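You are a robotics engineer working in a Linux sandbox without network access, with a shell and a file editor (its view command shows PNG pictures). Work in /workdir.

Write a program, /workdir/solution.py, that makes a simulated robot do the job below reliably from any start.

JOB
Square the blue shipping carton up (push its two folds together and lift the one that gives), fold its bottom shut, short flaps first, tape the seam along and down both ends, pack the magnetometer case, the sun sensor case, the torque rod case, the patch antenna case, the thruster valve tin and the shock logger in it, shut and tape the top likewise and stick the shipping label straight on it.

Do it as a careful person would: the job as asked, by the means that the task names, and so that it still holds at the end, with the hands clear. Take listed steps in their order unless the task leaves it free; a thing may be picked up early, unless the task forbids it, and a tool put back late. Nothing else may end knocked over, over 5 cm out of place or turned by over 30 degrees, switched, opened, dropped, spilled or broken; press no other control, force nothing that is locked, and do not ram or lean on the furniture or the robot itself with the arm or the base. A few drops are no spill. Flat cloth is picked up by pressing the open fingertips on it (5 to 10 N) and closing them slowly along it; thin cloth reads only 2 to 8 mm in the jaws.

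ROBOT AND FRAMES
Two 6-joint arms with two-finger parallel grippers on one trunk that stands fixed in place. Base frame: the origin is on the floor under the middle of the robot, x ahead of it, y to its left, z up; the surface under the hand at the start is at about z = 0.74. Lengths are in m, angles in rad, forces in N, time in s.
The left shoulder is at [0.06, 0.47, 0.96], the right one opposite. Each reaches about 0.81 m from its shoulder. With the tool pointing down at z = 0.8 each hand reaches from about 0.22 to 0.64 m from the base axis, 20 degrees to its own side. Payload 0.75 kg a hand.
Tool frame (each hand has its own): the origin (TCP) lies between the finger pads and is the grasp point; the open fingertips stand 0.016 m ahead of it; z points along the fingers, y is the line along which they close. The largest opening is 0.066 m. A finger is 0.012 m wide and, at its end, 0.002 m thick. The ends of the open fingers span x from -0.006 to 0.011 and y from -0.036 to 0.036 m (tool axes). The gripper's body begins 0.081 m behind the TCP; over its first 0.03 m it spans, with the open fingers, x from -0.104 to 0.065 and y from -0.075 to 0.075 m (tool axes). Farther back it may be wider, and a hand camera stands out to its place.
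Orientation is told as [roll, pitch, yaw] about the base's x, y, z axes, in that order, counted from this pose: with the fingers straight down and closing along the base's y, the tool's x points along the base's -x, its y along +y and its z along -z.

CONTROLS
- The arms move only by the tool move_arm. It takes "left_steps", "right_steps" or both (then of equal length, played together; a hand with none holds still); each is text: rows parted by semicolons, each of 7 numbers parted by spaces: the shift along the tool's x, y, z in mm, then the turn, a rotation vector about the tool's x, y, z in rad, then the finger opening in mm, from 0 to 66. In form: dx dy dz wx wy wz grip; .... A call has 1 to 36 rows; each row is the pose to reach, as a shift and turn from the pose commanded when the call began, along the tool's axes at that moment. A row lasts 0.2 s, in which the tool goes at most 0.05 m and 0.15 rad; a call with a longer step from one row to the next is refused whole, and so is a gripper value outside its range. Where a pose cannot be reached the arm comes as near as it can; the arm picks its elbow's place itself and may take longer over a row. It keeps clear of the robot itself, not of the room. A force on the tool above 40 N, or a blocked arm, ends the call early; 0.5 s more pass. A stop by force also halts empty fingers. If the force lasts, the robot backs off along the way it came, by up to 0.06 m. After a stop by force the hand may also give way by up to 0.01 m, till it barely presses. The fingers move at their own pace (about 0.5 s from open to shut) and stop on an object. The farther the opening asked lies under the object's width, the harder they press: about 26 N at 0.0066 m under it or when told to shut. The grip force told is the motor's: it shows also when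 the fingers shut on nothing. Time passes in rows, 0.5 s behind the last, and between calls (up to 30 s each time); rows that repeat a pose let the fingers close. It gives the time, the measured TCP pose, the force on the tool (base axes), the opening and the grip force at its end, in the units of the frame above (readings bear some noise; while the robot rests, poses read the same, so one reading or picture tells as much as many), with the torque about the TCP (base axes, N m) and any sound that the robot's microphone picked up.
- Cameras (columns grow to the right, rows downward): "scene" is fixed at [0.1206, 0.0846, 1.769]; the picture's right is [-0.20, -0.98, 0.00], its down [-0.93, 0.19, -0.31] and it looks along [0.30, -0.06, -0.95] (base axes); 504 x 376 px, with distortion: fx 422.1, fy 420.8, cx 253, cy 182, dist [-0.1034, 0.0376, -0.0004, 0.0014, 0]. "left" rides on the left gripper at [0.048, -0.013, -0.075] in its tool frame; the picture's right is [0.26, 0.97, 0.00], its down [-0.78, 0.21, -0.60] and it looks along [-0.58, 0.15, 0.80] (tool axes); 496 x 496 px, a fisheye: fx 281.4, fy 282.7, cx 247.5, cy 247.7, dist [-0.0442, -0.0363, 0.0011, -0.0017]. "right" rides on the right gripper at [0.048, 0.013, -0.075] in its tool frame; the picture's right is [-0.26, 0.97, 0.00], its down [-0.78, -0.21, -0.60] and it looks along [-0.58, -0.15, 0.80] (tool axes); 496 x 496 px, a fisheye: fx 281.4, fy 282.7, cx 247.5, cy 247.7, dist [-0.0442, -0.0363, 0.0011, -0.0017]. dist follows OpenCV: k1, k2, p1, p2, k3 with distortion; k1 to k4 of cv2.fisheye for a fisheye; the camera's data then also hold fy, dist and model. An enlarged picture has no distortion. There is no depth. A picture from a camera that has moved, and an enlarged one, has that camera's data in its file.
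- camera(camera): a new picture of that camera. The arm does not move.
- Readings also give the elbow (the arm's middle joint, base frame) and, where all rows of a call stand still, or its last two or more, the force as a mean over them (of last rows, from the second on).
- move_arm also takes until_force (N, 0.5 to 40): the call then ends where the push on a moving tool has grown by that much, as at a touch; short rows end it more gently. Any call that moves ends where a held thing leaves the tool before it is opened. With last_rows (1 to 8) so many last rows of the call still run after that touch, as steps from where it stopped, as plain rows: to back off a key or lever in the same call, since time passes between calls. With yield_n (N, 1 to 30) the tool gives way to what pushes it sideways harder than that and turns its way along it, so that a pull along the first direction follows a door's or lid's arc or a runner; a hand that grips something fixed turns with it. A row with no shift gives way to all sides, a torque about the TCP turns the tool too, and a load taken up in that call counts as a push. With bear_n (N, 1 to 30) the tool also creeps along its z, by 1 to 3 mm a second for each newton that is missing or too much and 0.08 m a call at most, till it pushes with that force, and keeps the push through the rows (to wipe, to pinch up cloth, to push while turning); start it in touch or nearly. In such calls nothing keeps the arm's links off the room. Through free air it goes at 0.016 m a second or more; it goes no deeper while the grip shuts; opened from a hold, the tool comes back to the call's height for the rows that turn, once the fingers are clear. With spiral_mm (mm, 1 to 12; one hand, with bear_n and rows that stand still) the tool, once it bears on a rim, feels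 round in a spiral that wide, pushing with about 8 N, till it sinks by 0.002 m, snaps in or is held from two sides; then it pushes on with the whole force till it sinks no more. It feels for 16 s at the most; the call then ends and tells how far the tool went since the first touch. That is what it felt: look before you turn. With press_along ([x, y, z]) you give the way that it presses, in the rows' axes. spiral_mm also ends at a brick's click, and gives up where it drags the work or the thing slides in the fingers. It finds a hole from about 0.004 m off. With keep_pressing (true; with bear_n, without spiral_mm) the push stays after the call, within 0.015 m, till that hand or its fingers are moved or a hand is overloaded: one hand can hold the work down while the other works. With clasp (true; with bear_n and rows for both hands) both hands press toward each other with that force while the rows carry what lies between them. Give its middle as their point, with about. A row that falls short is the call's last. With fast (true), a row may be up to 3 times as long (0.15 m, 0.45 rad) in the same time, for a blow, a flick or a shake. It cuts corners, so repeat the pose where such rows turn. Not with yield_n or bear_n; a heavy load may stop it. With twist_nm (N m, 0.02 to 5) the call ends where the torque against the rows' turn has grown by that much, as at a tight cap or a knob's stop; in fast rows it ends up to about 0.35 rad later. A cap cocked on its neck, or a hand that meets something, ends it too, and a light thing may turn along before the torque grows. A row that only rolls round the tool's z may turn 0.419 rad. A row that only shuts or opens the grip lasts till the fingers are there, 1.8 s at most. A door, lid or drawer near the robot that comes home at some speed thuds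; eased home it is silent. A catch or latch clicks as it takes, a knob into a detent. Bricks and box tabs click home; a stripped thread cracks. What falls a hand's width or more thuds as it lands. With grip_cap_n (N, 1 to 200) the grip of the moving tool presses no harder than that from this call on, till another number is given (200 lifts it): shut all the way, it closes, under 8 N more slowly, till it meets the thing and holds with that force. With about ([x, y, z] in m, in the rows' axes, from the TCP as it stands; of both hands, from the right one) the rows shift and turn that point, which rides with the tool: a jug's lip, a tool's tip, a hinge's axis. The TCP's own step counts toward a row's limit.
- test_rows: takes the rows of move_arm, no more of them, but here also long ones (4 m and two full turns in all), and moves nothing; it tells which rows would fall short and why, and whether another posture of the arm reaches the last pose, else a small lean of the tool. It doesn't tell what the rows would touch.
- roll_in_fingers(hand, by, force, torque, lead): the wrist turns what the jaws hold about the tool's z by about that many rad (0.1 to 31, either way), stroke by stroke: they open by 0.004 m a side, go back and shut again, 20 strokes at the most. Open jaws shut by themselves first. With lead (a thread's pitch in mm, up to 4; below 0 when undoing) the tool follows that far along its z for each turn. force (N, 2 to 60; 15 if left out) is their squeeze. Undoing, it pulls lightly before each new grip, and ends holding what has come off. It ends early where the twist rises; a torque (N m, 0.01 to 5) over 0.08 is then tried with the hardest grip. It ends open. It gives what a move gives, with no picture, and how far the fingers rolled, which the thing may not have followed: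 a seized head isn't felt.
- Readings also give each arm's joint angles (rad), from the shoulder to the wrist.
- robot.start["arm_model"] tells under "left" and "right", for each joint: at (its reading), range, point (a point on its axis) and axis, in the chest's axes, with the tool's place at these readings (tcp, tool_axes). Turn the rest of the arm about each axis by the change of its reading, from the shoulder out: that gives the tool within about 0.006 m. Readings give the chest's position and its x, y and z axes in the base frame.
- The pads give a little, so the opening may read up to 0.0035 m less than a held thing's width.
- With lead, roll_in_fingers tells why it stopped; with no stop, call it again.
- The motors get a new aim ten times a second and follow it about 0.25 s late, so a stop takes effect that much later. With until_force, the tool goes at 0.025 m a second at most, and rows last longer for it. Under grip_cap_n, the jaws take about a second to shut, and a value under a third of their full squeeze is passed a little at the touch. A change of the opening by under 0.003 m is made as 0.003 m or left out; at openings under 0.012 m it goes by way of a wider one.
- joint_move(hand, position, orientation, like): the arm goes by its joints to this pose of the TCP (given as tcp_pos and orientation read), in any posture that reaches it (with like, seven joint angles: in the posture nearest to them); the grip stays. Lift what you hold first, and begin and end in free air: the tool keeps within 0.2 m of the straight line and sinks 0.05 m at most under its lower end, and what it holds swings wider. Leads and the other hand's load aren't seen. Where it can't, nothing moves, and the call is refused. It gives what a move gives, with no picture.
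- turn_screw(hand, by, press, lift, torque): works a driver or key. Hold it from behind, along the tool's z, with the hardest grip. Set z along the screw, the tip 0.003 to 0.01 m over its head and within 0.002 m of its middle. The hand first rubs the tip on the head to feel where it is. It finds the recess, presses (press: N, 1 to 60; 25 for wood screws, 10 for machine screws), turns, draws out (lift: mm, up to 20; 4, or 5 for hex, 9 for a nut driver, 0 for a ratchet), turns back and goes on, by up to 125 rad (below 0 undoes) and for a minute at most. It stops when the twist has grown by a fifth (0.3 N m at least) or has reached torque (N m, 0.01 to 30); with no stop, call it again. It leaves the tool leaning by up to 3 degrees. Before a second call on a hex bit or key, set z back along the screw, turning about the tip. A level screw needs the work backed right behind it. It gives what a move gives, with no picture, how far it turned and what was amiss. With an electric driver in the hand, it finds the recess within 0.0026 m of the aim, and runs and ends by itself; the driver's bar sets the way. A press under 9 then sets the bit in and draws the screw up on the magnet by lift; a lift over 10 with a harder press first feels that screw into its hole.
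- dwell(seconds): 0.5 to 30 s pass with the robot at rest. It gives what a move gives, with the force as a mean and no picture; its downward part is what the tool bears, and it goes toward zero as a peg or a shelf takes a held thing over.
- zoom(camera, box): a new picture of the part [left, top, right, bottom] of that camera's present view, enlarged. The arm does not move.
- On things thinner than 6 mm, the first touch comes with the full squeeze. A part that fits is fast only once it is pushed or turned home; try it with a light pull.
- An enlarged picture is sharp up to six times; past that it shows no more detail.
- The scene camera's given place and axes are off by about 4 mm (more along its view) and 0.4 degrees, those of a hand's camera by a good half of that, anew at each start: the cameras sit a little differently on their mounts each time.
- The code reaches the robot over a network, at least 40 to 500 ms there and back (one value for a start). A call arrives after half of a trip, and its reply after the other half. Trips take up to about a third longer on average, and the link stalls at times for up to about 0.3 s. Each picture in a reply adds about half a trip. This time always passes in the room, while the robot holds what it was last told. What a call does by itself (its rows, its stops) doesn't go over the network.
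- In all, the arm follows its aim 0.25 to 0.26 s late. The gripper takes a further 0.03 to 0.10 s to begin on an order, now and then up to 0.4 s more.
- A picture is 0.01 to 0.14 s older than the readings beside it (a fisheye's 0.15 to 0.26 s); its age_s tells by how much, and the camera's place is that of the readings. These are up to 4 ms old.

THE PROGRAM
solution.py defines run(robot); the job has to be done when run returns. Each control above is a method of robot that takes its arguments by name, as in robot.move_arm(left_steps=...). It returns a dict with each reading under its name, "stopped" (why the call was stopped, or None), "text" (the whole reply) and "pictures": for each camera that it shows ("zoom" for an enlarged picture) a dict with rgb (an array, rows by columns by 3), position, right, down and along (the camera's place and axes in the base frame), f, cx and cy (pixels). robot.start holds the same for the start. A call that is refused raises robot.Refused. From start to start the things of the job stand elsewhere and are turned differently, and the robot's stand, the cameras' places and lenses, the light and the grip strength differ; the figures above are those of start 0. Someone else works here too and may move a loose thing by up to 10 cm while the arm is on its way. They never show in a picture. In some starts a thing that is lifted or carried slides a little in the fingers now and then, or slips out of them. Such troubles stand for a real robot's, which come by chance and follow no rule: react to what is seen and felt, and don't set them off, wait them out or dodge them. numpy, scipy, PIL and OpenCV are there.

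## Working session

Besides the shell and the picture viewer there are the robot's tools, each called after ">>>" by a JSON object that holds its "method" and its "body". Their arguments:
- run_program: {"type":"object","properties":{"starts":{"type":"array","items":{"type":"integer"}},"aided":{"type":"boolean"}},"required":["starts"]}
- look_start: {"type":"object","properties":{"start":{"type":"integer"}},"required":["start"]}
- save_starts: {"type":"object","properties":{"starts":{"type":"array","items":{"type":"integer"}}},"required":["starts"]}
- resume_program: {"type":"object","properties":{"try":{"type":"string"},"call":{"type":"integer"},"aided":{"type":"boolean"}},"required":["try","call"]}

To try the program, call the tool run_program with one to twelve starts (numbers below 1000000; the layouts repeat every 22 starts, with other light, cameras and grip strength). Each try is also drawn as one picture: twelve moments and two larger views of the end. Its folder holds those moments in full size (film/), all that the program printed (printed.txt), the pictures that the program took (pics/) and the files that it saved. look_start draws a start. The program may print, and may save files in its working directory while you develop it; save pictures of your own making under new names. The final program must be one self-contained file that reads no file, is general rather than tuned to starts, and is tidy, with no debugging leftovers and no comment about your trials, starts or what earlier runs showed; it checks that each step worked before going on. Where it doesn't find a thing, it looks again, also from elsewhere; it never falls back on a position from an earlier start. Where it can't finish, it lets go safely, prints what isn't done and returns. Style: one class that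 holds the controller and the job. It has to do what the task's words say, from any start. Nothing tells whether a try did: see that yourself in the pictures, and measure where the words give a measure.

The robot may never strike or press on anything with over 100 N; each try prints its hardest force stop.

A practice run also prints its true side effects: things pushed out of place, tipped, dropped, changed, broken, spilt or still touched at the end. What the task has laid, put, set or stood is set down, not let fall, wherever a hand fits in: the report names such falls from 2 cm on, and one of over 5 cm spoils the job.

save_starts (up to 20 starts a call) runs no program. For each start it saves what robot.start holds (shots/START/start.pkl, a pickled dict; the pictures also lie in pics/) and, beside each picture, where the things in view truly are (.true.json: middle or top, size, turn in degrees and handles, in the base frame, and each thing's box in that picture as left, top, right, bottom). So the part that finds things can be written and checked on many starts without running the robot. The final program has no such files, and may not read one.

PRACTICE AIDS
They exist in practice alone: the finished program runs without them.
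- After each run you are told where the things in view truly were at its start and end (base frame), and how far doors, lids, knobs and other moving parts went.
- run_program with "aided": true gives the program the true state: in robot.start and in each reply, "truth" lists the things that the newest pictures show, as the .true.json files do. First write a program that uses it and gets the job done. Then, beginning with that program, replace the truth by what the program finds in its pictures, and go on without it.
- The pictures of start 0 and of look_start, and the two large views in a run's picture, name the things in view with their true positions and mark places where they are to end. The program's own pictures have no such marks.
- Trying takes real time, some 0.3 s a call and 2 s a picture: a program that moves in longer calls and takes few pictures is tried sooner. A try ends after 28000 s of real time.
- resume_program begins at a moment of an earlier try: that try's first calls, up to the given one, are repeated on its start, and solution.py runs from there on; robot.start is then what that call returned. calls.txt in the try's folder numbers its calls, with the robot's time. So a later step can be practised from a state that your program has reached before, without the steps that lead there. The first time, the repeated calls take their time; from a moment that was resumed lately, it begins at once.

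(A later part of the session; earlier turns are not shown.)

```bash
cd /workdir/src; cat 00_head.py 05_shapes.py 10_sight.py
```

```text
"""Square up, tape, pack and label a shipping carton with two arms.

Poses are 4 x 4 matrices in the base frame. A hand's pose is that of the point between its fingertips.
"""
import itertools
import math
import re

import cv2
import numpy as np
from scipy.sparse.csgraph import dijkstra
from scipy.spatial.distance import cdist
from scipy.spatial.transform import Rotation

LEFT, RIGHT = HANDS = ("left", "right")
OTHER, SIDES = {LEFT: RIGHT, RIGHT: LEFT}, ((LEFT, 1), (RIGHT, -1))
UP = np.array([0.0, 0.0, 1.0])
TABLE = 0.74
rad = math.radians


class Failed(Exception):
    """A step of the job could not be done."""


# ---------------------------------------------------------------- geometry

def vec(*values):
    return np.array(values, float)


def unit(v):
    return np.asarray(v, float) / np.linalg.norm(v, axis=-1, keepdims=True)


def heading(angle):
    return vec(math.cos(angle), math.sin(angle), 0)


def azimuth(v):
    return math.atan2(v[1], v[0])


def wrap(angle, period=2 * math.pi):
    return (angle + period / 2) % period - period / 2


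def rot(rotvec):
    return cv2.Rodrigues(np.asarray(rotvec, float))[0]


def rotvec(R):
    return Rotation.from_matrix(R).as_rotvec()


def pose(p=(0, 0, 0), R=None):
    T = np.eye(4)
    T[:3, 3] = p
    if R is not None:
        T[:3, :3] = R
    return T


def facing(p, z, x=None, y=None):
    """The pose at p with this z axis and with its x or y axis as near as can be to the one given."""
    z = unit(z)
    x = unit(np.cross(y if x is None else np.cross(z, x), z))
    return pose(p, np.column_stack([x, np.cross(z, x), z]))


def upright(p, yaw):
    return pose(p, rot(UP * yaw))


def apply(T, points):
    return np.asarray(points, float) @ T[:3, :3].T + T[:3, 3]


def inverse(T):
    return pose(-T[:3, :3].T @ T[:3, 3], T[:3, :3].T)


def shifted(T, by):
    return pose(by) @ T


def backed(T, by):
    """The hand pose drawn back along its fingers."""
    return T @ pose((0, 0, -by))


def pitched(degrees):
    return pose(R=rot((0, rad(degrees), 0)))


def rolled(degrees):
    return pose(R=rot((rad(degrees), 0, 0)))


def turned(T, by, about):
    R = rot(by)
    return pose(about - R @ about, R) @ T


def blend(A, B, t):
    return pose(A[:3, 3] + (B[:3, 3] - A[:3, 3]) * t, A[:3, :3] @ rot(rotvec(A[:3, :3].T @ B[:3, :3]) * t))


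def pointing(p, toward, tilt, **axis):
    """A hand at p whose fingers point down, but tilted by so many degrees toward a level direction."""
    return facing(p, toward * math.sin(rad(tilt)) - UP * math.cos(rad(tilt)), **axis)


def apart(A, B):
    """Distance and angle between two poses."""
    return np.linalg.norm(B[:3, 3] - A[:3, 3]), np.linalg.norm(rotvec(A[:3, :3].T @ B[:3, :3]))


# ---------------------------------------------------------------- the arms
# Joints: azimuth, shoulder, elbow, forearm roll, wrist bend, tool roll; right-handed on both arms.

SHOULDER = {LEFT: vec(0.06, 0.47, 0.96), RIGHT: vec(0.06, -0.47, 0.96)}
JOINT_SIGN = {LEFT: vec(-1, 1, 1, -1, 1, -1), RIGHT: np.ones(6)}
JOINT_LOW = vec(-3.054, -1.815, 0.035, -3.054, -1.833, -3.054)
JOINT_HIGH = vec(3.054, 1.222, 3.107, 3.054, 2.199, 3.054)
PARK = {LEFT: vec(1, -0.75, 2.2, 0, 1.55, 0), RIGHT: vec(-1, -0.75, 2.2, 0, 1.55, 0)}
SWING = vec(0.5, 0.5, 0.4, 0.2, 0.2, 0.15)  # about how far each joint moves the hand, in m a rad
UPPER_ARM, FOREARM, HAND, TIP = vec(0.06, 0, 0.3), 0.3, 0.2157, 0.016
FINGERS_DOWN = np.diag([-1.0, 1.0, -1.0])
OPEN = 0.066
COMPLIANCE = vec(0.0062, 0.005, 0.0045, 0.011, 0.008, 0.05)  # rad a N m
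NO_LOAD = (0, (0, 0, 0))


def chain(hand, q):
    """The fingertip pose, and a point on and the axis of each joint."""
    R, frames = np.eye(3), []
    for angle, axis in zip(q, np.eye(3)[[2, 1, 1, 2, 1, 2]]):
        R = R @ rot(axis * angle)
        frames.append((R, R @ axis))
    elbow = SHOULDER[hand] + frames[1][0] @ UPPER_ARM
    wrist = elbow + frames[2][0][:, 2] * FOREARM
    points = np.array([SHOULDER[hand], SHOULDER[hand], elbow, wrist, wrist, wrist])
    return pose(wrist + R[:, 2] * HAND, R), points, np.array([axis for _, axis in frames])


def forward(hand, q):
    return chain(hand, q)[0]


def joint_room(q):
    return min((q - JOINT_LOW).min(), (JOINT_HIGH - q).min())


def spare_reach(hand, T):
    return np.linalg.norm(UPPER_ARM) + FOREARM - math.dist(backed(T, HAND)[:3, 3], SHOULDER[hand])


def postures(hand, T):
    """The two sets of joint angles that give a fingertip pose, or none if it is too far or too near."""
    w = backed(T, HAND)[:3, 3] - SHOULDER[hand]
    d, upper, crank = np.linalg.norm(w), np.linalg.norm(UPPER_ARM), math.atan2(UPPER_ARM[0], UPPER_ARM[2])
    if not 0.1 < d < upper + FOREARM - 0.003:
        return []
    shoulder = math.atan2(math.hypot(w[0], w[1]), w[2]) - crank
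    shoulder -= math.acos((upper ** 2 + d ** 2 - FOREARM ** 2) / (2 * upper * d))
    elbow = math.pi + crank - math.acos((upper ** 2 + FOREARM ** 2 - d ** 2) / (2 * upper * FOREARM))
    M = (rot(UP * azimuth(w)) @ rot((0, shoulder + elbow, 0))).T @ T[:3, :3]
    q = vec(azimuth(w), shoulder, elbow, math.atan2(M[1, 2], M[0, 2]), math.acos(np.clip(M[2, 2], -1, 1)),
            math.atan2(M[2, 1], -M[2, 0]))
    return sorted([q, wrap(q * vec(1, 1, 1, 1, -1, 1) + vec(0, 0, 0, math.pi, 0, math.pi))], key=lambda q: abs(q[3]))


def solve(hand, T, near=None):
    """Joint angles within their limits for a fingertip pose, nearest to the ones given, or None."""
    if near is None:
        return next((q for q in postures(hand, T) if joint_room(q) > 0.12), None)
    q = min((near + wrap(q - near) for q in postures(hand, T)), key=lambda q: np.abs(q - near).sum(), default=None)
    return q if q is not None and joint_room(q) > 0.03 else None


def rehearse(hand, poses, gap=None, start=None, least=0):
    """How easily an arm follows poses, from 0 (not at all) to 1, and the joint angles to begin with.

    What counts is the least of its room in the joints, its spare reach, the bend of its wrist and its gap to things.
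    """
    best, steps = (0, None), [(poses[0], True)]
    for A, B in zip(poses, poses[1:]):
        parts = 1 + int(np.dot(apart(A, B), (16, 4)))
        steps += [(blend(A, B, k / parts), False) for k in range(1, parts)] + [(B, True)]
    for q in postures(hand, poses[0]) if start is None else [start]:
        first, ease = q, 1 - 0.01 * np.abs(q[3::2]).sum()
        for T, key in steps:
            q = solve(hand, T, q)
            if q is None:
                break
            ease = min(ease, joint_room(q) / 0.3, spare_reach(hand, T) / 0.04, q[4] * np.sign(first[4]) / 0.25,
                       gap(q) / 0.02 if gap and key else 1)
            if ease <= max(best[0], least):
                break
        else:
            best = ease, first
    return best


def drag(hand, q, side, load):
    """How far each motor's aim has to lead its joint to bear the arm's weight and a load, and to beat friction."""
    T, points, axes = chain(hand, q)
    masses = (((points[1] + points[2]) / 2, 1.2, 2), ((points[2] + points[3]) / 2, 0.9, 3), (points[3], 0.5, 4),
              (apply(T, (-0.01, 0, 0.08 - HAND)), 0.9, 6))
    weight = sum((np.cross(at - points, -9.81 * mass * UP) * axes).sum(1) * (np.arange(6) < borne_by)
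                 for at, mass, borne_by in masses)
    carried = (np.cross(apply(T, load[1]) - points, -9.81 * load[0] * UP) * axes).sum(1)
    friction = vec(2.7, 10 + 0.85 * abs(weight[1]) + 2.5 * abs(carried[1]), 9.6, 3.2, 4.8, 3.6)
    return (friction * side - vec(0, 2.3, 1.4, 11, 6, 0) * weight) / 1000 - vec(0, 0.0049, 0.0105, 0, 0, 0) * carried



# ---------------------------------------------------------------- shapes
# The robot is a set of balls (x, y, z, radius). A thing is a set of boxes, each its middle and three half edges.

CORNERS = np.array([(x, y, z) for x in (-1, 1) for y in (-1, 1) for z in (-1, 1)])
EDGES = np.array([(a, b) for a in range(8) for b in range(a) if a ^ b in (1, 2, 4)])


def beads(*capsules):
    """Balls strung closely along capsules that are given as (from, to, radius)."""
    return np.array([[*p, r] for a, b, r in capsules
                     for p in np.linspace(a, b, 1 + math.ceil(math.dist(a, b) / max(r, 0.012)))])


def box(middle, size):
    return np.array([[middle, *np.diag(size) / 2]], float)


def placed(T, boxes):
    return np.concatenate([apply(T, boxes[:, :1]), boxes[:, 1:] @ T[:3, :3].T], axis=1)


def grown(boxes, by):
    return np.concatenate([boxes[:, :1], boxes[:, 1:] + unit(boxes[:, 1:]) * by], axis=1)


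def drum(middle, radius, height, sides=24):
    slat = box((0, 0, 0), (2 * radius * math.cos(math.pi / sides / 2), 2 * math.pi * radius / sides, height))
    return np.vstack([placed(upright(middle, 2 * math.pi * k / sides), slat) for k in range(sides // 2)])


def corners(boxes):
    return boxes[:, :1] + CORNERS @ boxes[:, 1:]


def resting_on(T, like):
    """A pose at the place and the turn on the level of one pose, and at the height and the tilt of another."""
    turn = T[:3, :3] @ like[:3, :3].T
    return pose((*T[:2, 3], like[2, 3]), rot(UP * math.atan2(turn[1, 0] - turn[0, 1], turn[0, 0] + turn[1, 1])) @ like[:3, :3])


def balls_round(boxes, radius=0.012):
    """Balls along the edges of boxes."""
    return beads(*[(a, b, radius) for a, b in corners(boxes)[:, EDGES].reshape(-1, 2, 3)]) * (1, 1, 1, 0.3)


def clearance(balls, boxes):
    half = np.linalg.norm(boxes[:, 1:], axis=2)
    axes = boxes[:, 1:] / half[..., None]
    local = (balls[:, :3] @ axes.reshape(-1, 3).T).reshape(len(balls), -1, 3) - (axes * boxes[:, :1]).sum(2)
    return (np.linalg.norm(np.maximum(np.abs(local) - half, 0), axis=2) - balls[:, 3:]).min()


FINGER = beads(*[((0, 0.001, -0.006), (side * 0.013, 0.009, -0.045), 0.007) for side in (-1, 1)],
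               *[((side * 0.017, 0.013, -0.064), (side * 0.01, 0.012, -0.085), 0.012) for side in (-1, 1)])
RAIL = corners(box((0, 0, -0.107), (0.035, 0.148, 0.021)))[0]
PALM = np.vstack([np.c_[RAIL, [0.001] * 8],
                  beads(*[((x, -0.063, -0.107), (x, 0.063, -0.107), 0.012) for x in (-0.007, 0.007)],
                        ((0, 0, -0.135), (0, 0, -0.2), 0.037), ((-0.04, 0, -0.145), (-0.084, 0, -0.13), 0.029),
                        ((0.055, -0.016, -0.102), (0.055, 0.016, -0.102), 0.014))])


def finger_balls(opening):
    finger = FINGER + (0, opening / 2, 0, 0)
    return np.vstack([finger, finger * (1, -1, 1, 1)])


def arm_balls(hand, q, opening, *held):
    """The fingers, the rest of the gripper, what it holds, and the arm."""
    T, (shoulder, _, elbow, wrist, _, _), _ = chain(hand, q)
    near = np.vstack([finger_balls(opening), PALM, *held])
    links = np.vstack([np.linspace(shoulder, elbow, 7), np.linspace(elbow, wrist, 9)])
    return np.vstack([np.c_[apply(T, near[:, :3]), near[:, 3]], np.c_[links, [0.06] * 8 + [0.04] * 8]])


# The carton's frame lies in its middle, x along its length and z toward the flaps that are worked on.
# Its sides are counted from the long one at -y, anticlockwise. Flaps are at 0 when straight and at 90 degrees when shut.
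CARD, LENGTH, WIDTH, FLAP = 0.0035, 0.24, 0.17, 0.0855
HINGE, SLOT, UPPER_FLAPS = (0.0505, 0.047), (0.0024, 0.004), slice(1, None, 3)
SQUARE, TOP, FLOOR = rad(90), HINGE[0] + CARD / 2, CARD / 2 - HINGE[1]
ACROSS = [(x, y, yaw) for x, yaw in ((0, 90), (0.03, 90), (0, 105), (0, 75), (0.07, 90)) for y in (0, -0.04, 0.04, -0.08, -0.12, -0.16)]
ASLANT = [(x, y, yaw) for x, yaw in ((0, 145), (0, 135), (0.03, 135), (0.03, 145), (-0.025, 145), (0.03, 125), (0.06, 130))
          for y in (-0.1, -0.13, -0.07, -0.16, -0.19)]
ASTRIDE, CLASP = 0.036, 0.06  # the openings with which the fingers span a fold and hold the carton


def carton_boxes(shear, upper, lower):
    side = WIDTH * heading(shear)
    nooks = np.array([vec(x * LENGTH, 0, 0) + y * side for x, y in ((-1, -1), (1, -1), (1, 1), (-1, 1))]) / 2
    boxes = []
    for i, (a, b) in enumerate(zip(nooks, np.roll(nooks, -1, 0))):
        along = unit(b - a)
        out = vec(along[1], -along[0], 0)
        middle = (a + b + out * CARD) / 2
        boxes.append([middle, (b - a) / 2 + along * 0.001, UP * HINGE[i % 2], out * CARD / 2])
        for z, angle in ((UP, upper[i]), (-UP, lower)):
            flap = (z * math.cos(angle) - out * math.sin(angle)) * FLAP / 2
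            boxes.append([middle + z * HINGE[i % 2] + flap, (b - a) / 2 - along * SLOT[i % 2], flap,
                          (out * math.cos(angle) + z * math.sin(angle)) * CARD / 2])
    return np.array(boxes)


CARTON, GUN, TAPE, LABEL = "carton", "tape gun", "tape", "shipping label"
ITEMS = {"magnetometer case": (0.075, 0.05, 0.028), "sun sensor case": (0.07, 0.045, 0.026),
         "torque rod case": (0.1, 0.028, 0.028), "patch antenna case": (0.055, 0.052, 0.022),
         "thruster valve tin": (0.048, 0.048, 0.032), "shock logger": (0.06, 0.036, 0.02)}
MAGNETOMETER, SUN_SENSOR, ROD, ANTENNA, TIN, LOGGER = ITEMS
SLOTS = {MAGNETOMETER: (-0.074, -0.036), SUN_SENSOR: (0.007, -0.036), ANTENNA: (0.079, -0.036),
         ROD: (-0.062, 0.028), TIN: (0.02, 0.033), LOGGER: (0.081, 0.03)}
PITCHES = (0, -12, 12, -24, 24, -36, -45)
LABEL_SIZE = (0.114, 0.076, 0.0004)
ROLL, ROLLER, NOSE = vec(0.037, 0.01, 0), vec(0.141, -0.049, 0), vec(0.145, -0.05, -0.029)
GUN_GRASP, GUN_PITCH = facing((-0.046, -0.0175, -0.01), -UP, x=(1, 0, 0)), 50
HANDLE_END, DANGLING, STEEP = vec(-0.085, -0.0175, 0), 114, 70
GUN_HOLD = turned(GUN_GRASP, (0, -rad(GUN_PITCH), 0), backed(GUN_GRASP, TIP)[:3, 3])
SHAPES = {name: box((0, 0, 0), size) for name, size in ITEMS.items()}
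SHAPES[TIN] = drum((0, 0, 0), ITEMS[TIN][0] / 2, ITEMS[TIN][2])
SHAPES[LABEL] = box((0, 0, 0), LABEL_SIZE)
SHAPES[GUN] = np.vstack([box((-0.0866, -0.017, 0.001), (0.13, 0.0185, 0.03)), drum(ROLL, 0.053, 0.0535),
                         drum(ROLLER, 0.0115, 0.0565, 8),
                         placed(upright((0.092, 0.016, 0), rad(-61)), box((0, 0, 0), (0.078, 0.001, 0.053))),
                         placed(upright((0.13, -0.029, 0), rad(-29)), box((0, 0, 0), (0.045, 0.001, 0.053)))])
OUTLINES = {**SHAPES, **{name: box((0, 0, 0), np.subtract(size, 0.0016)) for name, size in ITEMS.items()},
            TIN: drum((0, 0, ITEMS[TIN][2] / 2 - 0.0005), ITEMS[TIN][0] / 2, 0.001)}
HEIGHTS = {GUN: 0.029, LABEL: 0.075, **{name: size[2] / 2 for name, size in ITEMS.items()}}
FEEDER = box((0.028, 0, -0.039), (0.125, 0.125, 0.074))
PLATFORM = np.vstack([box((-0.12, 0, 0.533), (0.6, 1.4, 0.6)), box((-0.27, 0, 1.3), (0.16, 0.16, 1))])
WORKTOP = ((0.2, -0.72), (0.85, 0.72))


def ways_to_lie(name):
    """The poses in which a thing that falls may come to rest on the table."""
    turns = {GUN: [pitched(-21.6) @ rolled(-90), pitched(-6.7) @ rolled(90), pitched(-3.6) @ rolled(180)], TIN: []}
    turns = [pose(), *turns.get(name, [rolled(90), pitched(90)])]
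    return [shifted(T, UP * (TABLE - corners(placed(T, SHAPES[name]))[..., 2].min())) for T in turns]



# ---------------------------------------------------------------- pictures
# A view is an enlarged picture, which has no distortion: rgb, the camera's pose, its focal length and its centre.

def camera_pose(picture):
    return pose(picture["position"], np.column_stack([picture[axis] for axis in ("right", "down", "along")]))


def project(view, points):
    p = apply(inverse(view["pose"]), points)
    return view["centre"] + view["f"] * p[..., :2] / np.maximum(p[..., 2:], 0.004)


def on_level(view, pixels, z):
    rays = np.c_[(np.reshape(pixels, (-1, 2)) - view["centre"]) / view["f"], np.ones(np.size(pixels) // 2)]
    rays, eye = rays @ view["pose"][:3, :3].T, view["pose"][:3, 3]
    return eye + rays * (z - eye[2]) / rays[:, 2:]


def lens_pixels(lens, p):
    """Where points, given in a camera's own axes, lie in its plain picture."""
    off = np.linalg.norm(p[:, :2], axis=1, keepdims=True) + 1e-9
    r = np.minimum(np.arctan2(off, p[:, 2:]), 1.1)
    if lens.get("model") != "fisheye":
        r = np.tan(r)
    k1, k2 = lens.get("dist", (0, 0))[:2]
    return vec(lens["cx"], lens["cy"]) + lens["f"] * p[:, :2] / off * r * (1 + k1 * r ** 2 + k2 * r ** 4)


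def sample(image, pixels):
    at = np.asarray(pixels, np.float32).reshape(-1, pixels.shape[-2], 2)
    values = cv2.remap(image, at, None, cv2.INTER_LINEAR, borderMode=cv2.BORDER_REPLICATE)
    return values.reshape(pixels.shape[:-1] + image.shape[2:])


def filled(shape, outlines):
    mask = np.zeros(shape, np.uint8)
    for outline in np.clip(outlines, -8000, 8000):
        cv2.fillConvexPoly(mask, cv2.convexHull(np.round(outline * 8).astype(np.int32)), 255, shift=3)
    return mask


def silhouette(view, boxes):
    points = corners(boxes)
    ahead = (apply(inverse(view["pose"]), points)[..., 2] > 0.01).sum(1) >= 4
    return filled(view["rgb"].shape[:2], project(view, points[ahead]))


def rim(view, boxes, count=140):
    """Points on the outline of boxes: their edges, their shares along these, and the outward normals in the picture."""
    mask = silhouette(view, boxes)
    contours = cv2.findContours(mask, cv2.RETR_LIST, cv2.CHAIN_APPROX_NONE)[0]
    pixels = np.vstack([c[:, 0] for c in contours] + [np.zeros((2, 2))])
    pixels = pixels[::1 + len(pixels) // count]
    ends = corners(boxes)[:, EDGES].reshape(-1, 2, 3)
    a, b = project(view, ends).transpose(1, 0, 2)
    share = np.clip(((pixels[:, None] - a) * (b - a)).sum(2) / (((b - a) ** 2).sum(1) + 1e-9), 0, 1)
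    miss = np.linalg.norm(a + share[..., None] * (b - a) - pixels[:, None], axis=2)
    edge = miss.argmin(1)
    share = share[np.arange(len(edge)), edge]
    normal = unit((b - a)[edge, ::-1] * (1, -1) + 1e-9)
    across = sample(mask, pixels[:, None] + normal[:, None] * vec(-5, -2.5, 2.5, 5)[:, None]) > 127
    good = (across[:, :2] != across[:, 2:][:, ::-1]).all(1) & (across[:, 0] == across[:, 1]) & (miss.min(1) < 1.5)
    near, far = np.maximum(apply(inverse(view["pose"]), ends[edge])[..., 2].T, 0.004)
    share = share * near / (share * near + (1 - share) * far)
    return edge[good], share[good, None], (normal * np.where(across[:, :1], 1, -1))[good]


def rim_points(boxes, edge, share):
    ends = corners(boxes)[:, EDGES].reshape(-1, 2, 3)[edge]
    return ends[:, 0] * (1 - share) + ends[:, 1] * share


def find_edges(view, likeness, pixels, normals, reach):
    """How far along its normal each pixel is from where the likeness ends (or nan), and whether that place is in sight."""
    step = np.maximum(reach / 10, 1)
    t = np.arange(-14, 15)
    at = pixels[:, None] + normals[:, None] * (step[:, None] * t)[..., None]
    like, colour = sample(likeness, at), sample(view["rgb"].astype(np.float32), at)
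    hidden = (sample(view["hidden"], at) > 0) | (at < 1).any(2) | (at > np.subtract(likeness.shape[::-1], 2)).any(2)
    k, rows = np.arange(4, len(t) - 4), np.arange(len(pixels))
    blind = hidden[:, k - 3] | hidden[:, k] | hidden[:, k + 3]
    drop = np.where(blind, 0, sum(like[:, k - j] - like[:, k + j] for j in (1, 2, 3)) / 3)
    best = (drop - 0.25 * np.abs(t[k]) * (step / reach)[:, None]).argmax(1)
    strip = colour[rows[:, None], k[best, None] + np.arange(-4, 5)]
    inner, outer = strip[:, :2].mean(1, keepdims=True), strip[:, -2:].mean(1, keepdims=True)
    cover = ((strip[:, 2:7] - outer) * (inner - outer)).sum(2) / (((inner - outer) ** 2).sum(2) + 1)
    offset = (t[k[best]] - 2.5 + np.clip(cover, 0, 1).sum(1)) * step
    return np.where(drop[rows, best] > 0.4, offset, np.nan), ~blind[:, len(k) // 2]


HUES = {CARTON: (210, 25), GUN: (15, 30), TAPE: (30, 20), MAGNETOMETER: (137, 30), SUN_SENSOR: (48, 12), ROD: (260, 25), LOGGER: (23, 13)}


def circle(middle, radius):
    return middle + [radius * heading(turn) for turn in np.radians(np.arange(0, 360, 10))]


def tin_lids(view, image):
    """The middles of the grey lids that bear a white label of the tin's size. Shade and mirrorings hide a lid's own edge."""
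    z, light = TABLE + ITEMS[TIN][2], image.min(2)
    scale = view["f"] / math.dist(on_level(view, np.divide(light.shape[::-1], 2), z)[0], view["pose"][:3, 3])
    fine, close, wide = [np.ones((1 + 2 * round(size * scale / 2),) * 2, np.uint8) for size in (0.004, 0.012, 0.04)]
    ground = cv2.morphologyEx(cv2.morphologyEx(light, cv2.MORPH_CLOSE, fine), cv2.MORPH_OPEN, wide)
    white = (light > 0.72 * cv2.dilate(light, close)) & (light > 1.35 * ground)
    for outline in cv2.findContours(np.uint8(white), cv2.RETR_LIST, cv2.CHAIN_APPROX_SIMPLE)[0]:
        middle, sides, _ = cv2.minAreaRect(np.float32(on_level(view, outline, z)[:, :2] * 1000))
        if np.allclose(sorted(sides), (24, 34), atol=4.5):
            middle = vec(*np.divide(middle, 1000), z)
            lid = sample(image, project(view, circle(middle, 0.022))) / np.percentile(sample(light, outline[:, 0]), 90)
            if 0.25 < np.median(lid.max(1)) < 0.58 and np.median(np.ptp(lid, axis=1)) < 0.2:
                yield middle


def likeness(name, view):
    """How much each pixel looks like a thing, from 0 to 1. Colours are taken relative to the light table."""
    image = cv2.GaussianBlur(view["rgb"].astype(np.float32), (0, 0), 0.7)
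    plain = image[np.ptp(image, axis=2) < 0.25 * image.max(2)]
    if len(plain) > 1000:
        image = image * 160 / np.percentile(plain, 75, axis=0).astype(np.float32)
    hue, saturation, value = cv2.split(cv2.cvtColor(image / 160, cv2.COLOR_RGB2HSV))
    if name == TIN:
        grey = np.clip((0.75 - value) / 0.22, 0, 1) * np.clip((0.25 - saturation) / 0.1, 0, 1) * (value > 0.28)
        for middle in tin_lids(view, image):
            lid, near = [filled(grey.shape, [project(view, circle(middle, radius))]) > 0 for radius in (0.024, 0.036)]
            grey[near] = lid[near]
        return grey
    if name == LABEL:
        return np.clip((image.min(2) / 160 - 0.4) / 0.45, 0, 1)
    saturation *= value / (value + 0.08)
    vivid, dark = np.clip((saturation - 0.15) / 0.2, 0, 1), np.clip((0.55 - value) / 0.25, 0, 1)
    own = dark * (value < 0.3) * (1 - vivid)
    if name != ANTENNA:
        own = vivid * np.clip((HUES[name][1] - np.abs(wrap(hue - HUES[name][0], 360))) / 5, 0, 1)
    if name in ITEMS:
        band = 2 + int(0.005 * view["f"] / (view["pose"][2, 3] - TABLE))
        return np.maximum(vivid, dark) * (cv2.dilate(cv2.blur(own, (2, 2)), None, iterations=band) > 0.3)
    return np.maximum(own, dark * (1 - vivid)) if name == GUN else own


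def around(point, reach):
    return np.array([point[:2] - reach, point[:2] + reach])


def level_grid(low, high, cell, z):
    x, y = np.meshgrid(*[np.arange(a, b, cell) for a, b in zip(low, high)])
    return np.stack([x, y, np.full_like(x, z)], axis=2)


def likely_places(view, like, boxes, middle, area, turns):
    """The best few (score, x, y, turn) in an area at which the outline of boxes, turned about a middle, would match a view."""
    size = np.linalg.norm(corners(boxes) - middle, axis=2).max()
    cell = max(0.0015, size / 60)
    half = int(1.6 * size / cell) + 5
    grid = level_grid(area[0] - half * cell, area[1] + half * cell, cell, middle[2])
    pixels = project(view, grid)
    level = sample(like, pixels) * (sample(view["hidden"], pixels) == 0)
    ray = grid.mean((0, 1)) - view["pose"][:3, 3]
    scores = []
    for turn in turns:
        points = (corners(boxes) - middle) @ rot(UP * turn).T
        mask = filled((2 * half + 1,) * 2, (points - points[..., 2:] * ray / ray[2])[..., :2] / cell + half) // 255
        inner, outer = mask - cv2.erode(mask, None, iterations=3), cv2.dilate(mask, None, iterations=4) - mask
        scores.append(cv2.filter2D(level, -1, inner / inner.sum() - outer / outer.sum())[half:-half, half:-half])
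    best, places = np.max(scores, axis=0), []
    while len(places) < 3 and best.max() > 0.12:
        row, column = np.unravel_index(best.argmax(), best.shape)
        turn = turns[np.argmax([score[row, column] for score in scores])]
        places.append((best[row, column], *grid[row + half, column + half, :2], turn))
        cv2.circle(best, (int(column), int(row)), half // 2, 0, -1)
    return places


def table_edge(view):
    """The x of the table's near edge: the last place, going away from the robot, where the level grows much lighter."""
    grid = level_grid((0.12, -0.45), (0.4, 0.45), 0.002, TABLE)
    light = sample(view["rgb"].max(2).astype(np.float32), project(view, grid))
    rise = np.median(light[:, 5:] - light[:, :-5], axis=0) / np.median(light[:, -20:])
    return grid[0, 2 + np.flatnonzero(rise >= min(0.1, rise.max()))[-1], 0]


def board_foot(view, others):
    """The pose of the foot of the board with the instructions: the nearest long dark line behind the things."""
    grid = level_grid((0.5, -0.55), (0.95, 0.55), 0.002, TABLE)
    pixels = project(view, grid)
    lines = cv2.morphologyEx(sample(view["rgb"].max(2), pixels), cv2.MORPH_BLACKHAT, np.ones((1, 7), np.uint8))
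    lines = np.minimum(lines, 12) * (cv2.dilate(sample(silhouette(view, others), pixels), None, iterations=4) == 0)
    turns, scores = np.radians(np.arange(-30, 31)), []
    for turn in turns:
        line = filled((201, 201), [100 + np.outer((-95, 95), heading(turn + SQUARE)[:2])])
        scores.append(cv2.filter2D(lines.astype(np.float32), -1, line / line.sum(), borderType=cv2.BORDER_CONSTANT))
    turn, row, column = np.unravel_index(np.argmax(scores), np.shape(scores))
    column = np.flatnonzero(scores[turn][row] > 0.6 * np.max(scores))[0]
    return upright(grid[row, column], turns[turn])


# What is estimated on the way: each arm's zero points and the play in its joints, each camera's shift and turn on
# its mount, each thing's shift and turn from where it was taken to be, and the carton's shear and upper flaps.
SCENE, FOLDS = "scene", "folds"
SPREADS = {FOLDS: np.ones(5), ("mount", SCENE): vec(0.003, 0.003, 0.006, 0.005, 0.005, 0.005),
           **{("mount", hand): vec(0.0015, 0.0015, 0.0015, 0.003, 0.003, 0.003) for hand in HANDS},
           **{("zero", hand): vec(0.015, 0.012, 0.012, 0.045, 0.04, 0.04) for hand in HANDS},
           **{("play", hand): vec(0.003, 0.003, 0.003, 0.005, 0.005, 0.005) for hand in HANDS},
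           **{name: np.ones(6) for name in (CARTON, *SHAPES)}}
PART = {key: slice(end - len(spread), end)
        for (key, spread), end in zip(SPREADS.items(), np.cumsum([len(s) for s in SPREADS.values()]))}
EXACT = 1e-4
ENOUGH = 0.55  # the share of its outline that has to fit for a thing to count as seen
LYING, STANDING = [0.15] + [0.02] * 4, [0.04] + [0.15] * 4  # how unsure a guess at the shear and the flaps is
```

```bash
cd /workdir/src; cat 30_motion.py
```

```text
class Packer:
    """The controller and the job."""

    def __init__(self, robot):
        self.robot = robot
        self.reading = robot.start
        self.state = np.zeros(sum(len(spread) for spread in SPREADS.values()))
        self.doubt = np.diag(np.concatenate(list(SPREADS.values())) ** 2)
        self.base, self.lower_flaps, self.gun_place, self.edge, self.ease = {}, 0, None, None, 0
        self.fixtures = {"platform": PLATFORM, "table": box((0.7, 0, TABLE - 0.1), (1.1, 2.4, 0.2))}
        self.holding, self.held = dict.fromkeys(HANDS), {hand: [] for hand in HANDS}
        self.grip = {hand: OPEN for hand in HANDS}
        self.load = {hand: NO_LOAD for hand in HANDS}
        self.sent, self.joints, self.side, self.stance = {}, {}, {}, {}
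        self.holds, self.taken_from, self.fallen, self.heard = {GUN: GUN_HOLD}, {}, set(), []
        self.skew, self.stopped = 0, None
        self.lenses = robot.start["pictures"]
        self.mounts = {hand: inverse(self.read_pose(hand)) @ camera_pose(self.lenses[hand]) for hand in HANDS}
        self.random = np.random.default_rng(0)
        for hand in HANDS:
            self.hold_still(hand)

    # ------------------------------------------------------------ moving

    def call(self, control, **arguments):
        reply = getattr(self.robot, control)(**arguments)
        if "left_tcp_pos" in reply:
            self.reading = reply
        self.heard += re.findall(r"\b(?:rip|snap|thud)\b", reply["text"])
        return reply

    def read_pose(self, hand):
        R = Rotation.from_euler("xyz", self.reading[hand + "_orientation"]).as_matrix() @ FINGERS_DOWN
        return backed(pose(self.reading[hand + "_tcp_pos"], R), -TIP)

    def read_joints(self, hand):
        q = np.delete(self.reading[hand + "_joint angles"], 2) * JOINT_SIGN[hand]
        exact = solve(hand, self.read_pose(hand), q)
        return q if exact is None else exact

    def hold_still(self, hand):
        """Command the hand to stay where it is, so that the pose that further rows start from is known."""
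        q = self.joints[hand] = self.read_joints(hand)
        self.side[hand] = np.zeros(6)
        self.sent[hand] = forward(hand, q + drag(hand, q, self.side[hand], self.load[hand]))
        T = backed(self.sent[hand], TIP)
        self.call("joint_move", hand=hand, position=T[:3, 3].tolist(), like=np.insert(q * JOINT_SIGN[hand], 2, 0).tolist(),
                  orientation=Rotation.from_matrix(T[:3, :3] @ FINGERS_DOWN).as_euler("xyz").tolist())

    def offsets(self, hand):
        return self.state[PART["zero", hand]] + self.state[PART["play", hand]]

    def at(self, hand):
        """Where the hand truly is."""
        return forward(hand, self.read_joints(hand) + self.offsets(hand))

    def aim(self, hand):
        """Where the hand was last told to be."""
        return forward(hand, self.joints[hand] + self.offsets(hand))

    def lag(self, hand):
        """How far something holds the fingertips off their aim."""
        return self.at(hand)[:3, 3] - self.aim(hand)[:3, 3]

    def gap(self, hand):
        return self.reading[hand + "_finger_gap"]

    def send(self, rows, **options):
        """Play rows of (joint angles, opening) for one hand or both. Tells whether they ran to their end."""
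        aims = {}
        for hand in rows:
            aims[hand] = [(self.sent[hand], self.grip[hand])]
            for q, opening in rows[hand]:
                self.side[hand] = np.clip(self.side[hand] + (q - self.joints[hand]) / 0.0015, -1, 1)
                self.joints[hand], self.grip[hand] = q, opening
                aims[hand].append((forward(hand, q + drag(hand, q, self.side[hand], self.load[hand])), opening))
        fine = {hand: [] for hand in rows}
        for i in range(len(aims[hand]) - 1):
            steps = [apart(backed(a[i][0], TIP), backed(a[i + 1][0], TIP)) for a in aims.values()]
            parts = 1 + int((np.array(steps) / (0.048, 0.145)).max())
            for hand, a in aims.items():
                fine[hand] += [(blend(a[i][0], a[i + 1][0], (k + 1) / parts), a[i + 1][1]) for k in range(parts)]
        for first in range(0, len(fine[hand]), 36):
            text = {}
            for hand in rows:
                origin, lines = inverse(backed(self.sent[hand], TIP)), []
                for T, opening in fine[hand][first:first + 36]:
                    step = origin @ backed(T, TIP)
                    numbers = [*step[:3, 3] * 1000, *rotvec(step[:3, :3]), min(opening, OPEN) * 1000]
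                    lines.append(" ".join(f"{n:.5f}" for n in numbers))
                    self.sent[hand] = T
                text[hand + "_steps"] = "; ".join(lines)
            reply = self.call("move_arm", **text, **options)
            self.stopped, short = reply["stopped"], "out of reach" in reply["text"]
            for hand in HANDS if self.stopped else rows if short else ():
                self.hold_still(hand)
            for hand, name in self.holding.items():
                if name and ("left the tool" in str(self.stopped) if name == LABEL else self.gap(hand) < 0.008):
                    self.lose(hand)
            if self.stopped or short:
                return False
        return True

    def move(self, paths, speed=0.15, rest=0, **options):
        """Lead one hand or both through key poses, each a pose or a pair of pose and opening."""
        keys = {}
        for hand, path in paths.items():
            keys[hand] = [(self.aim(hand), self.grip[hand])]
            for key in path if isinstance(path, list) else [path]:
                keys[hand].append(key if isinstance(key, tuple) else (key, keys[hand][-1][1]))
        rows = {hand: [(self.joints[hand], None)] for hand in paths}
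        for i in range(len(keys[hand]) - 1):
            steps = np.array([apart(k[i][0], k[i + 1][0]) for k in keys.values()])
            parts = 1 + int((steps / (0.2 * speed, min(0.125, 1.2 * speed))).max())
            for part in range(parts):
                goals = {hand: self.joints_for(hand, blend(k[i][0], k[i + 1][0], (part + 1) / parts), rows[hand][-1][0])
                         for hand, k in keys.items()}
                shoulder = max(abs(q[1] - rows[hand][-1][0][1]) for hand, q in goals.items())
                for hand, q in goals.items():
                    between = np.linspace(rows[hand][-1][0], q, 2 + int(shoulder / (0.4 * speed + 0.002)))
                    rows[hand] += [(q, keys[hand][i + 1][1]) for q in between[1:]]
        return self.send({hand: r[1:] + r[-1:] * rest for hand, r in rows.items()}, **options)

    def joints_for(self, hand, T, near):
        """What the joints have to read for the hand to be at a pose, or as near as it gets to one just out of reach."""
        T = shifted(T, unit(SHOULDER[hand] - backed(T, HAND)[:3, 3]) * np.clip(0.004 - spare_reach(hand, T), 0, 0.008))
        q = solve(hand, T, near + self.offsets(hand))
        if q is None:
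            raise Failed(f"the {hand} hand can't reach {np.round(T[:3, 3], 2)}")
        return q - self.offsets(hand)

    def pressing(self, hand, T, force):
        """The aim that makes the soft arm push with a force while its fingertips are at a pose."""
        q = solve(hand, T, self.posture(hand))
        if q is None:
            return T
        _, points, axes = chain(hand, q)
        return forward(hand, q + COMPLIANCE * (np.cross(T[:3, 3] - points, force) * axes).sum(1))

    def set_grip(self, openings, **options):
        return self.send({hand: [(self.joints[hand], g)] * 3 for hand, g in openings.items()}, **options)

    def hold(self, hand, name, hold):
        """Note that a hand, at a pose in a thing's frame, has taken that thing up."""
        self.holding[hand], self.holds[name] = name, hold
        self.held[hand] = [balls_round(placed(inverse(hold), SHAPES[name]))]
        self.taken_from.setdefault(name, self.where(name))
        del self.base[name]

    def lose(self, hand):
        name = self.holding[hand]
        self.expect(name, resting_on(self.at(hand) @ inverse(self.holds[name]), self.taken_from[name]))
        self.fallen.add(name)
        self.let_go(hand, 0.04)
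        raise Failed(f"the {name} slipped out of the {hand} hand")

    def let_go(self, hand, opening):
        self.taken_from.pop(self.holding[hand], None)
        self.holding[hand], self.held[hand], self.load[hand] = None, [], NO_LOAD
        self.set_grip({hand: opening}, grip_cap_n=200)

    # ------------------------------------------------------------ finding a way

    def surroundings(self, *but):
        """The boxes of all that is known to stand about, save the things named."""
        return np.vstack([boxes for name, boxes in self.fixtures.items() if name not in but]
                         + [self.boxes(name) for name in self.base if name not in but])

    def posture(self, hand):
        return self.joints[hand] + self.offsets(hand)

    def room(self, hand, *but, opening=None, laden=True):
        """A function that tells how far the arm, at some joint angles, keeps from all but the things or the arm named."""
        boxes, other = self.surroundings(*but), OTHER[hand]
        other = arm_balls(other, PARK[other] if other in but else self.posture(other), self.grip[other], *self.held[other])

        def gap(q):
            balls = arm_balls(hand, q, self.grip[hand] if opening is None else opening, *self.held[hand] * laden)
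            return min(clearance(balls, boxes), (cdist(balls[:, :3], other[:, :3]) - balls[:, 3:] - other[:, 3]).min())
        return gap

    def way(self, hand, goal, opening, margin):
        """The shortest clear way to some joint angles that is found among postures round its two ends."""
        start, gap = self.posture(hand), self.room(hand, opening=opening)
        ends = [(forward(hand, q), q, gap(q)) for q in (start, goal)]

        def clear(q):
            T = forward(hand, q)
            needed = min(margin, *[own - 0.004 + 6 * margin * np.dot(apart(T, end), (1, 0.1)) for end, _, own in ends])
            return joint_room(q) > 0.03 and gap(q) > needed

        def stops():
            for end, q, _ in ends:
                for by in (0.06, 0.12, 0.2):
                    for T in (backed(end, by), shifted(end, UP * by), shifted(backed(end, by), UP * by)):
                        yield solve(hand, T, q)
            for _ in range(60):
                q = start + (goal - start) * self.random.random()
                q[:3] += (PARK[hand] - q)[:3] * self.random.random(3) ** 2
                yield q + self.random.normal(0, 0.2, 6)

        nodes, checked, more = [start, goal], {}, stops()
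        while True:
            cost = cdist(np.multiply(nodes, SWING), np.multiply(nodes, SWING)) + 0.05
            for pair, good in checked.items():
                cost[pair] *= good
            before, route = dijkstra(cost, indices=0, return_predecessors=True)[1], [1]
            while route[0] > 0:
                route.insert(0, before[route[0]])
            if route[0] < 0:
                fresh = [q for q in more if q is not None and clear(q)]
                if not fresh:
                    return None
                nodes += fresh
                continue
            for pair in zip(route, route[1:]):
                if pair not in checked:
                    checked[pair] = all(map(clear, np.linspace(*[nodes[i] for i in pair], 3 + int(cost[pair] / 0.02))))
                if not checked[pair]:
                    break
            else:
                return [nodes[i] for i in route]

    def travel(self, hand, goal, opening=None, near=None, speed=0.2):
        """Take the hand through free air to a pose or to joint angles."""
        q = goal if np.ndim(goal) == 1 else solve(hand, goal, near)
        opening = self.grip[hand] if opening is None else opening
        for _ in range(3):
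            ways = (self.way(hand, q, opening, margin) for margin in (0.035, 0.025, 0.018, 0.012) if q is not None)
            way = next(filter(None, ways), None)
            if not way:
                raise Failed(f"there is no clear way for the {hand} hand")
            self.forget(("play", hand))
            rows = []
            for a, b in zip(way, way[1:]):
                poses = [forward(hand, between) for between in np.linspace(a, b, 9)]
                parts = 1 + int(8 * (np.array(list(map(apart, poses, poses[1:]))) / (0.2 * speed, 0.65 * speed)).max())
                rows += [(between - self.offsets(hand), opening) for between in np.linspace(a, b, parts + 1)[1:]]
            if self.send({hand: rows}) and np.abs(self.read_joints(hand) - self.joints[hand]).max() < 1:
                return
            if self.stopped:
                break
            self.hold_still(hand)
        raise Failed(f"the {hand} hand was stopped on its way")

    def park(self, *hands):
        for hand in hands:
            if np.abs(self.joints[hand] - PARK[hand]).max() > 0.2:
                self.travel(hand, PARK[hand])

    def easiest(self, what, choices, paths, *but, least=0, most=0.9, **hand_as):
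        """Of several choices the one whose paths, given for each hand, are easiest; the earlier of equal ones.

        Gives that choice and, for each hand, the joint angles to begin with; self.ease tells how easy it is.
        """
        gaps = {hand: self.room(hand, *HANDS, *but, **hand_as) for hand in HANDS}
        self.ease, best = least, None
        for choice in choices:
            if self.ease >= most:
                break
            tried = {hand: rehearse(hand, poses, gaps[hand], least=self.ease) for hand, poses in paths(choice).items()}
            ease = min(most, *[ease for ease, _ in tried.values()])
            if ease > self.ease * (1.05 if best else 1):
                self.ease, best = ease, (choice, {hand: q for hand, (_, q) in tried.items()})
        if not best:
            raise Failed(f"there is no room to {what}")
        return best

    def ease_of(self, *searches, most=0.9):
        """How easy the hardest of several things is, each given as the choices and paths for easiest()."""
        try:
            for choices, paths, opening in searches:
                self.easiest("", choices, paths, CARTON, opening=opening, most=most)
                most = self.ease
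        except Failed:
            return 0
        return most
```

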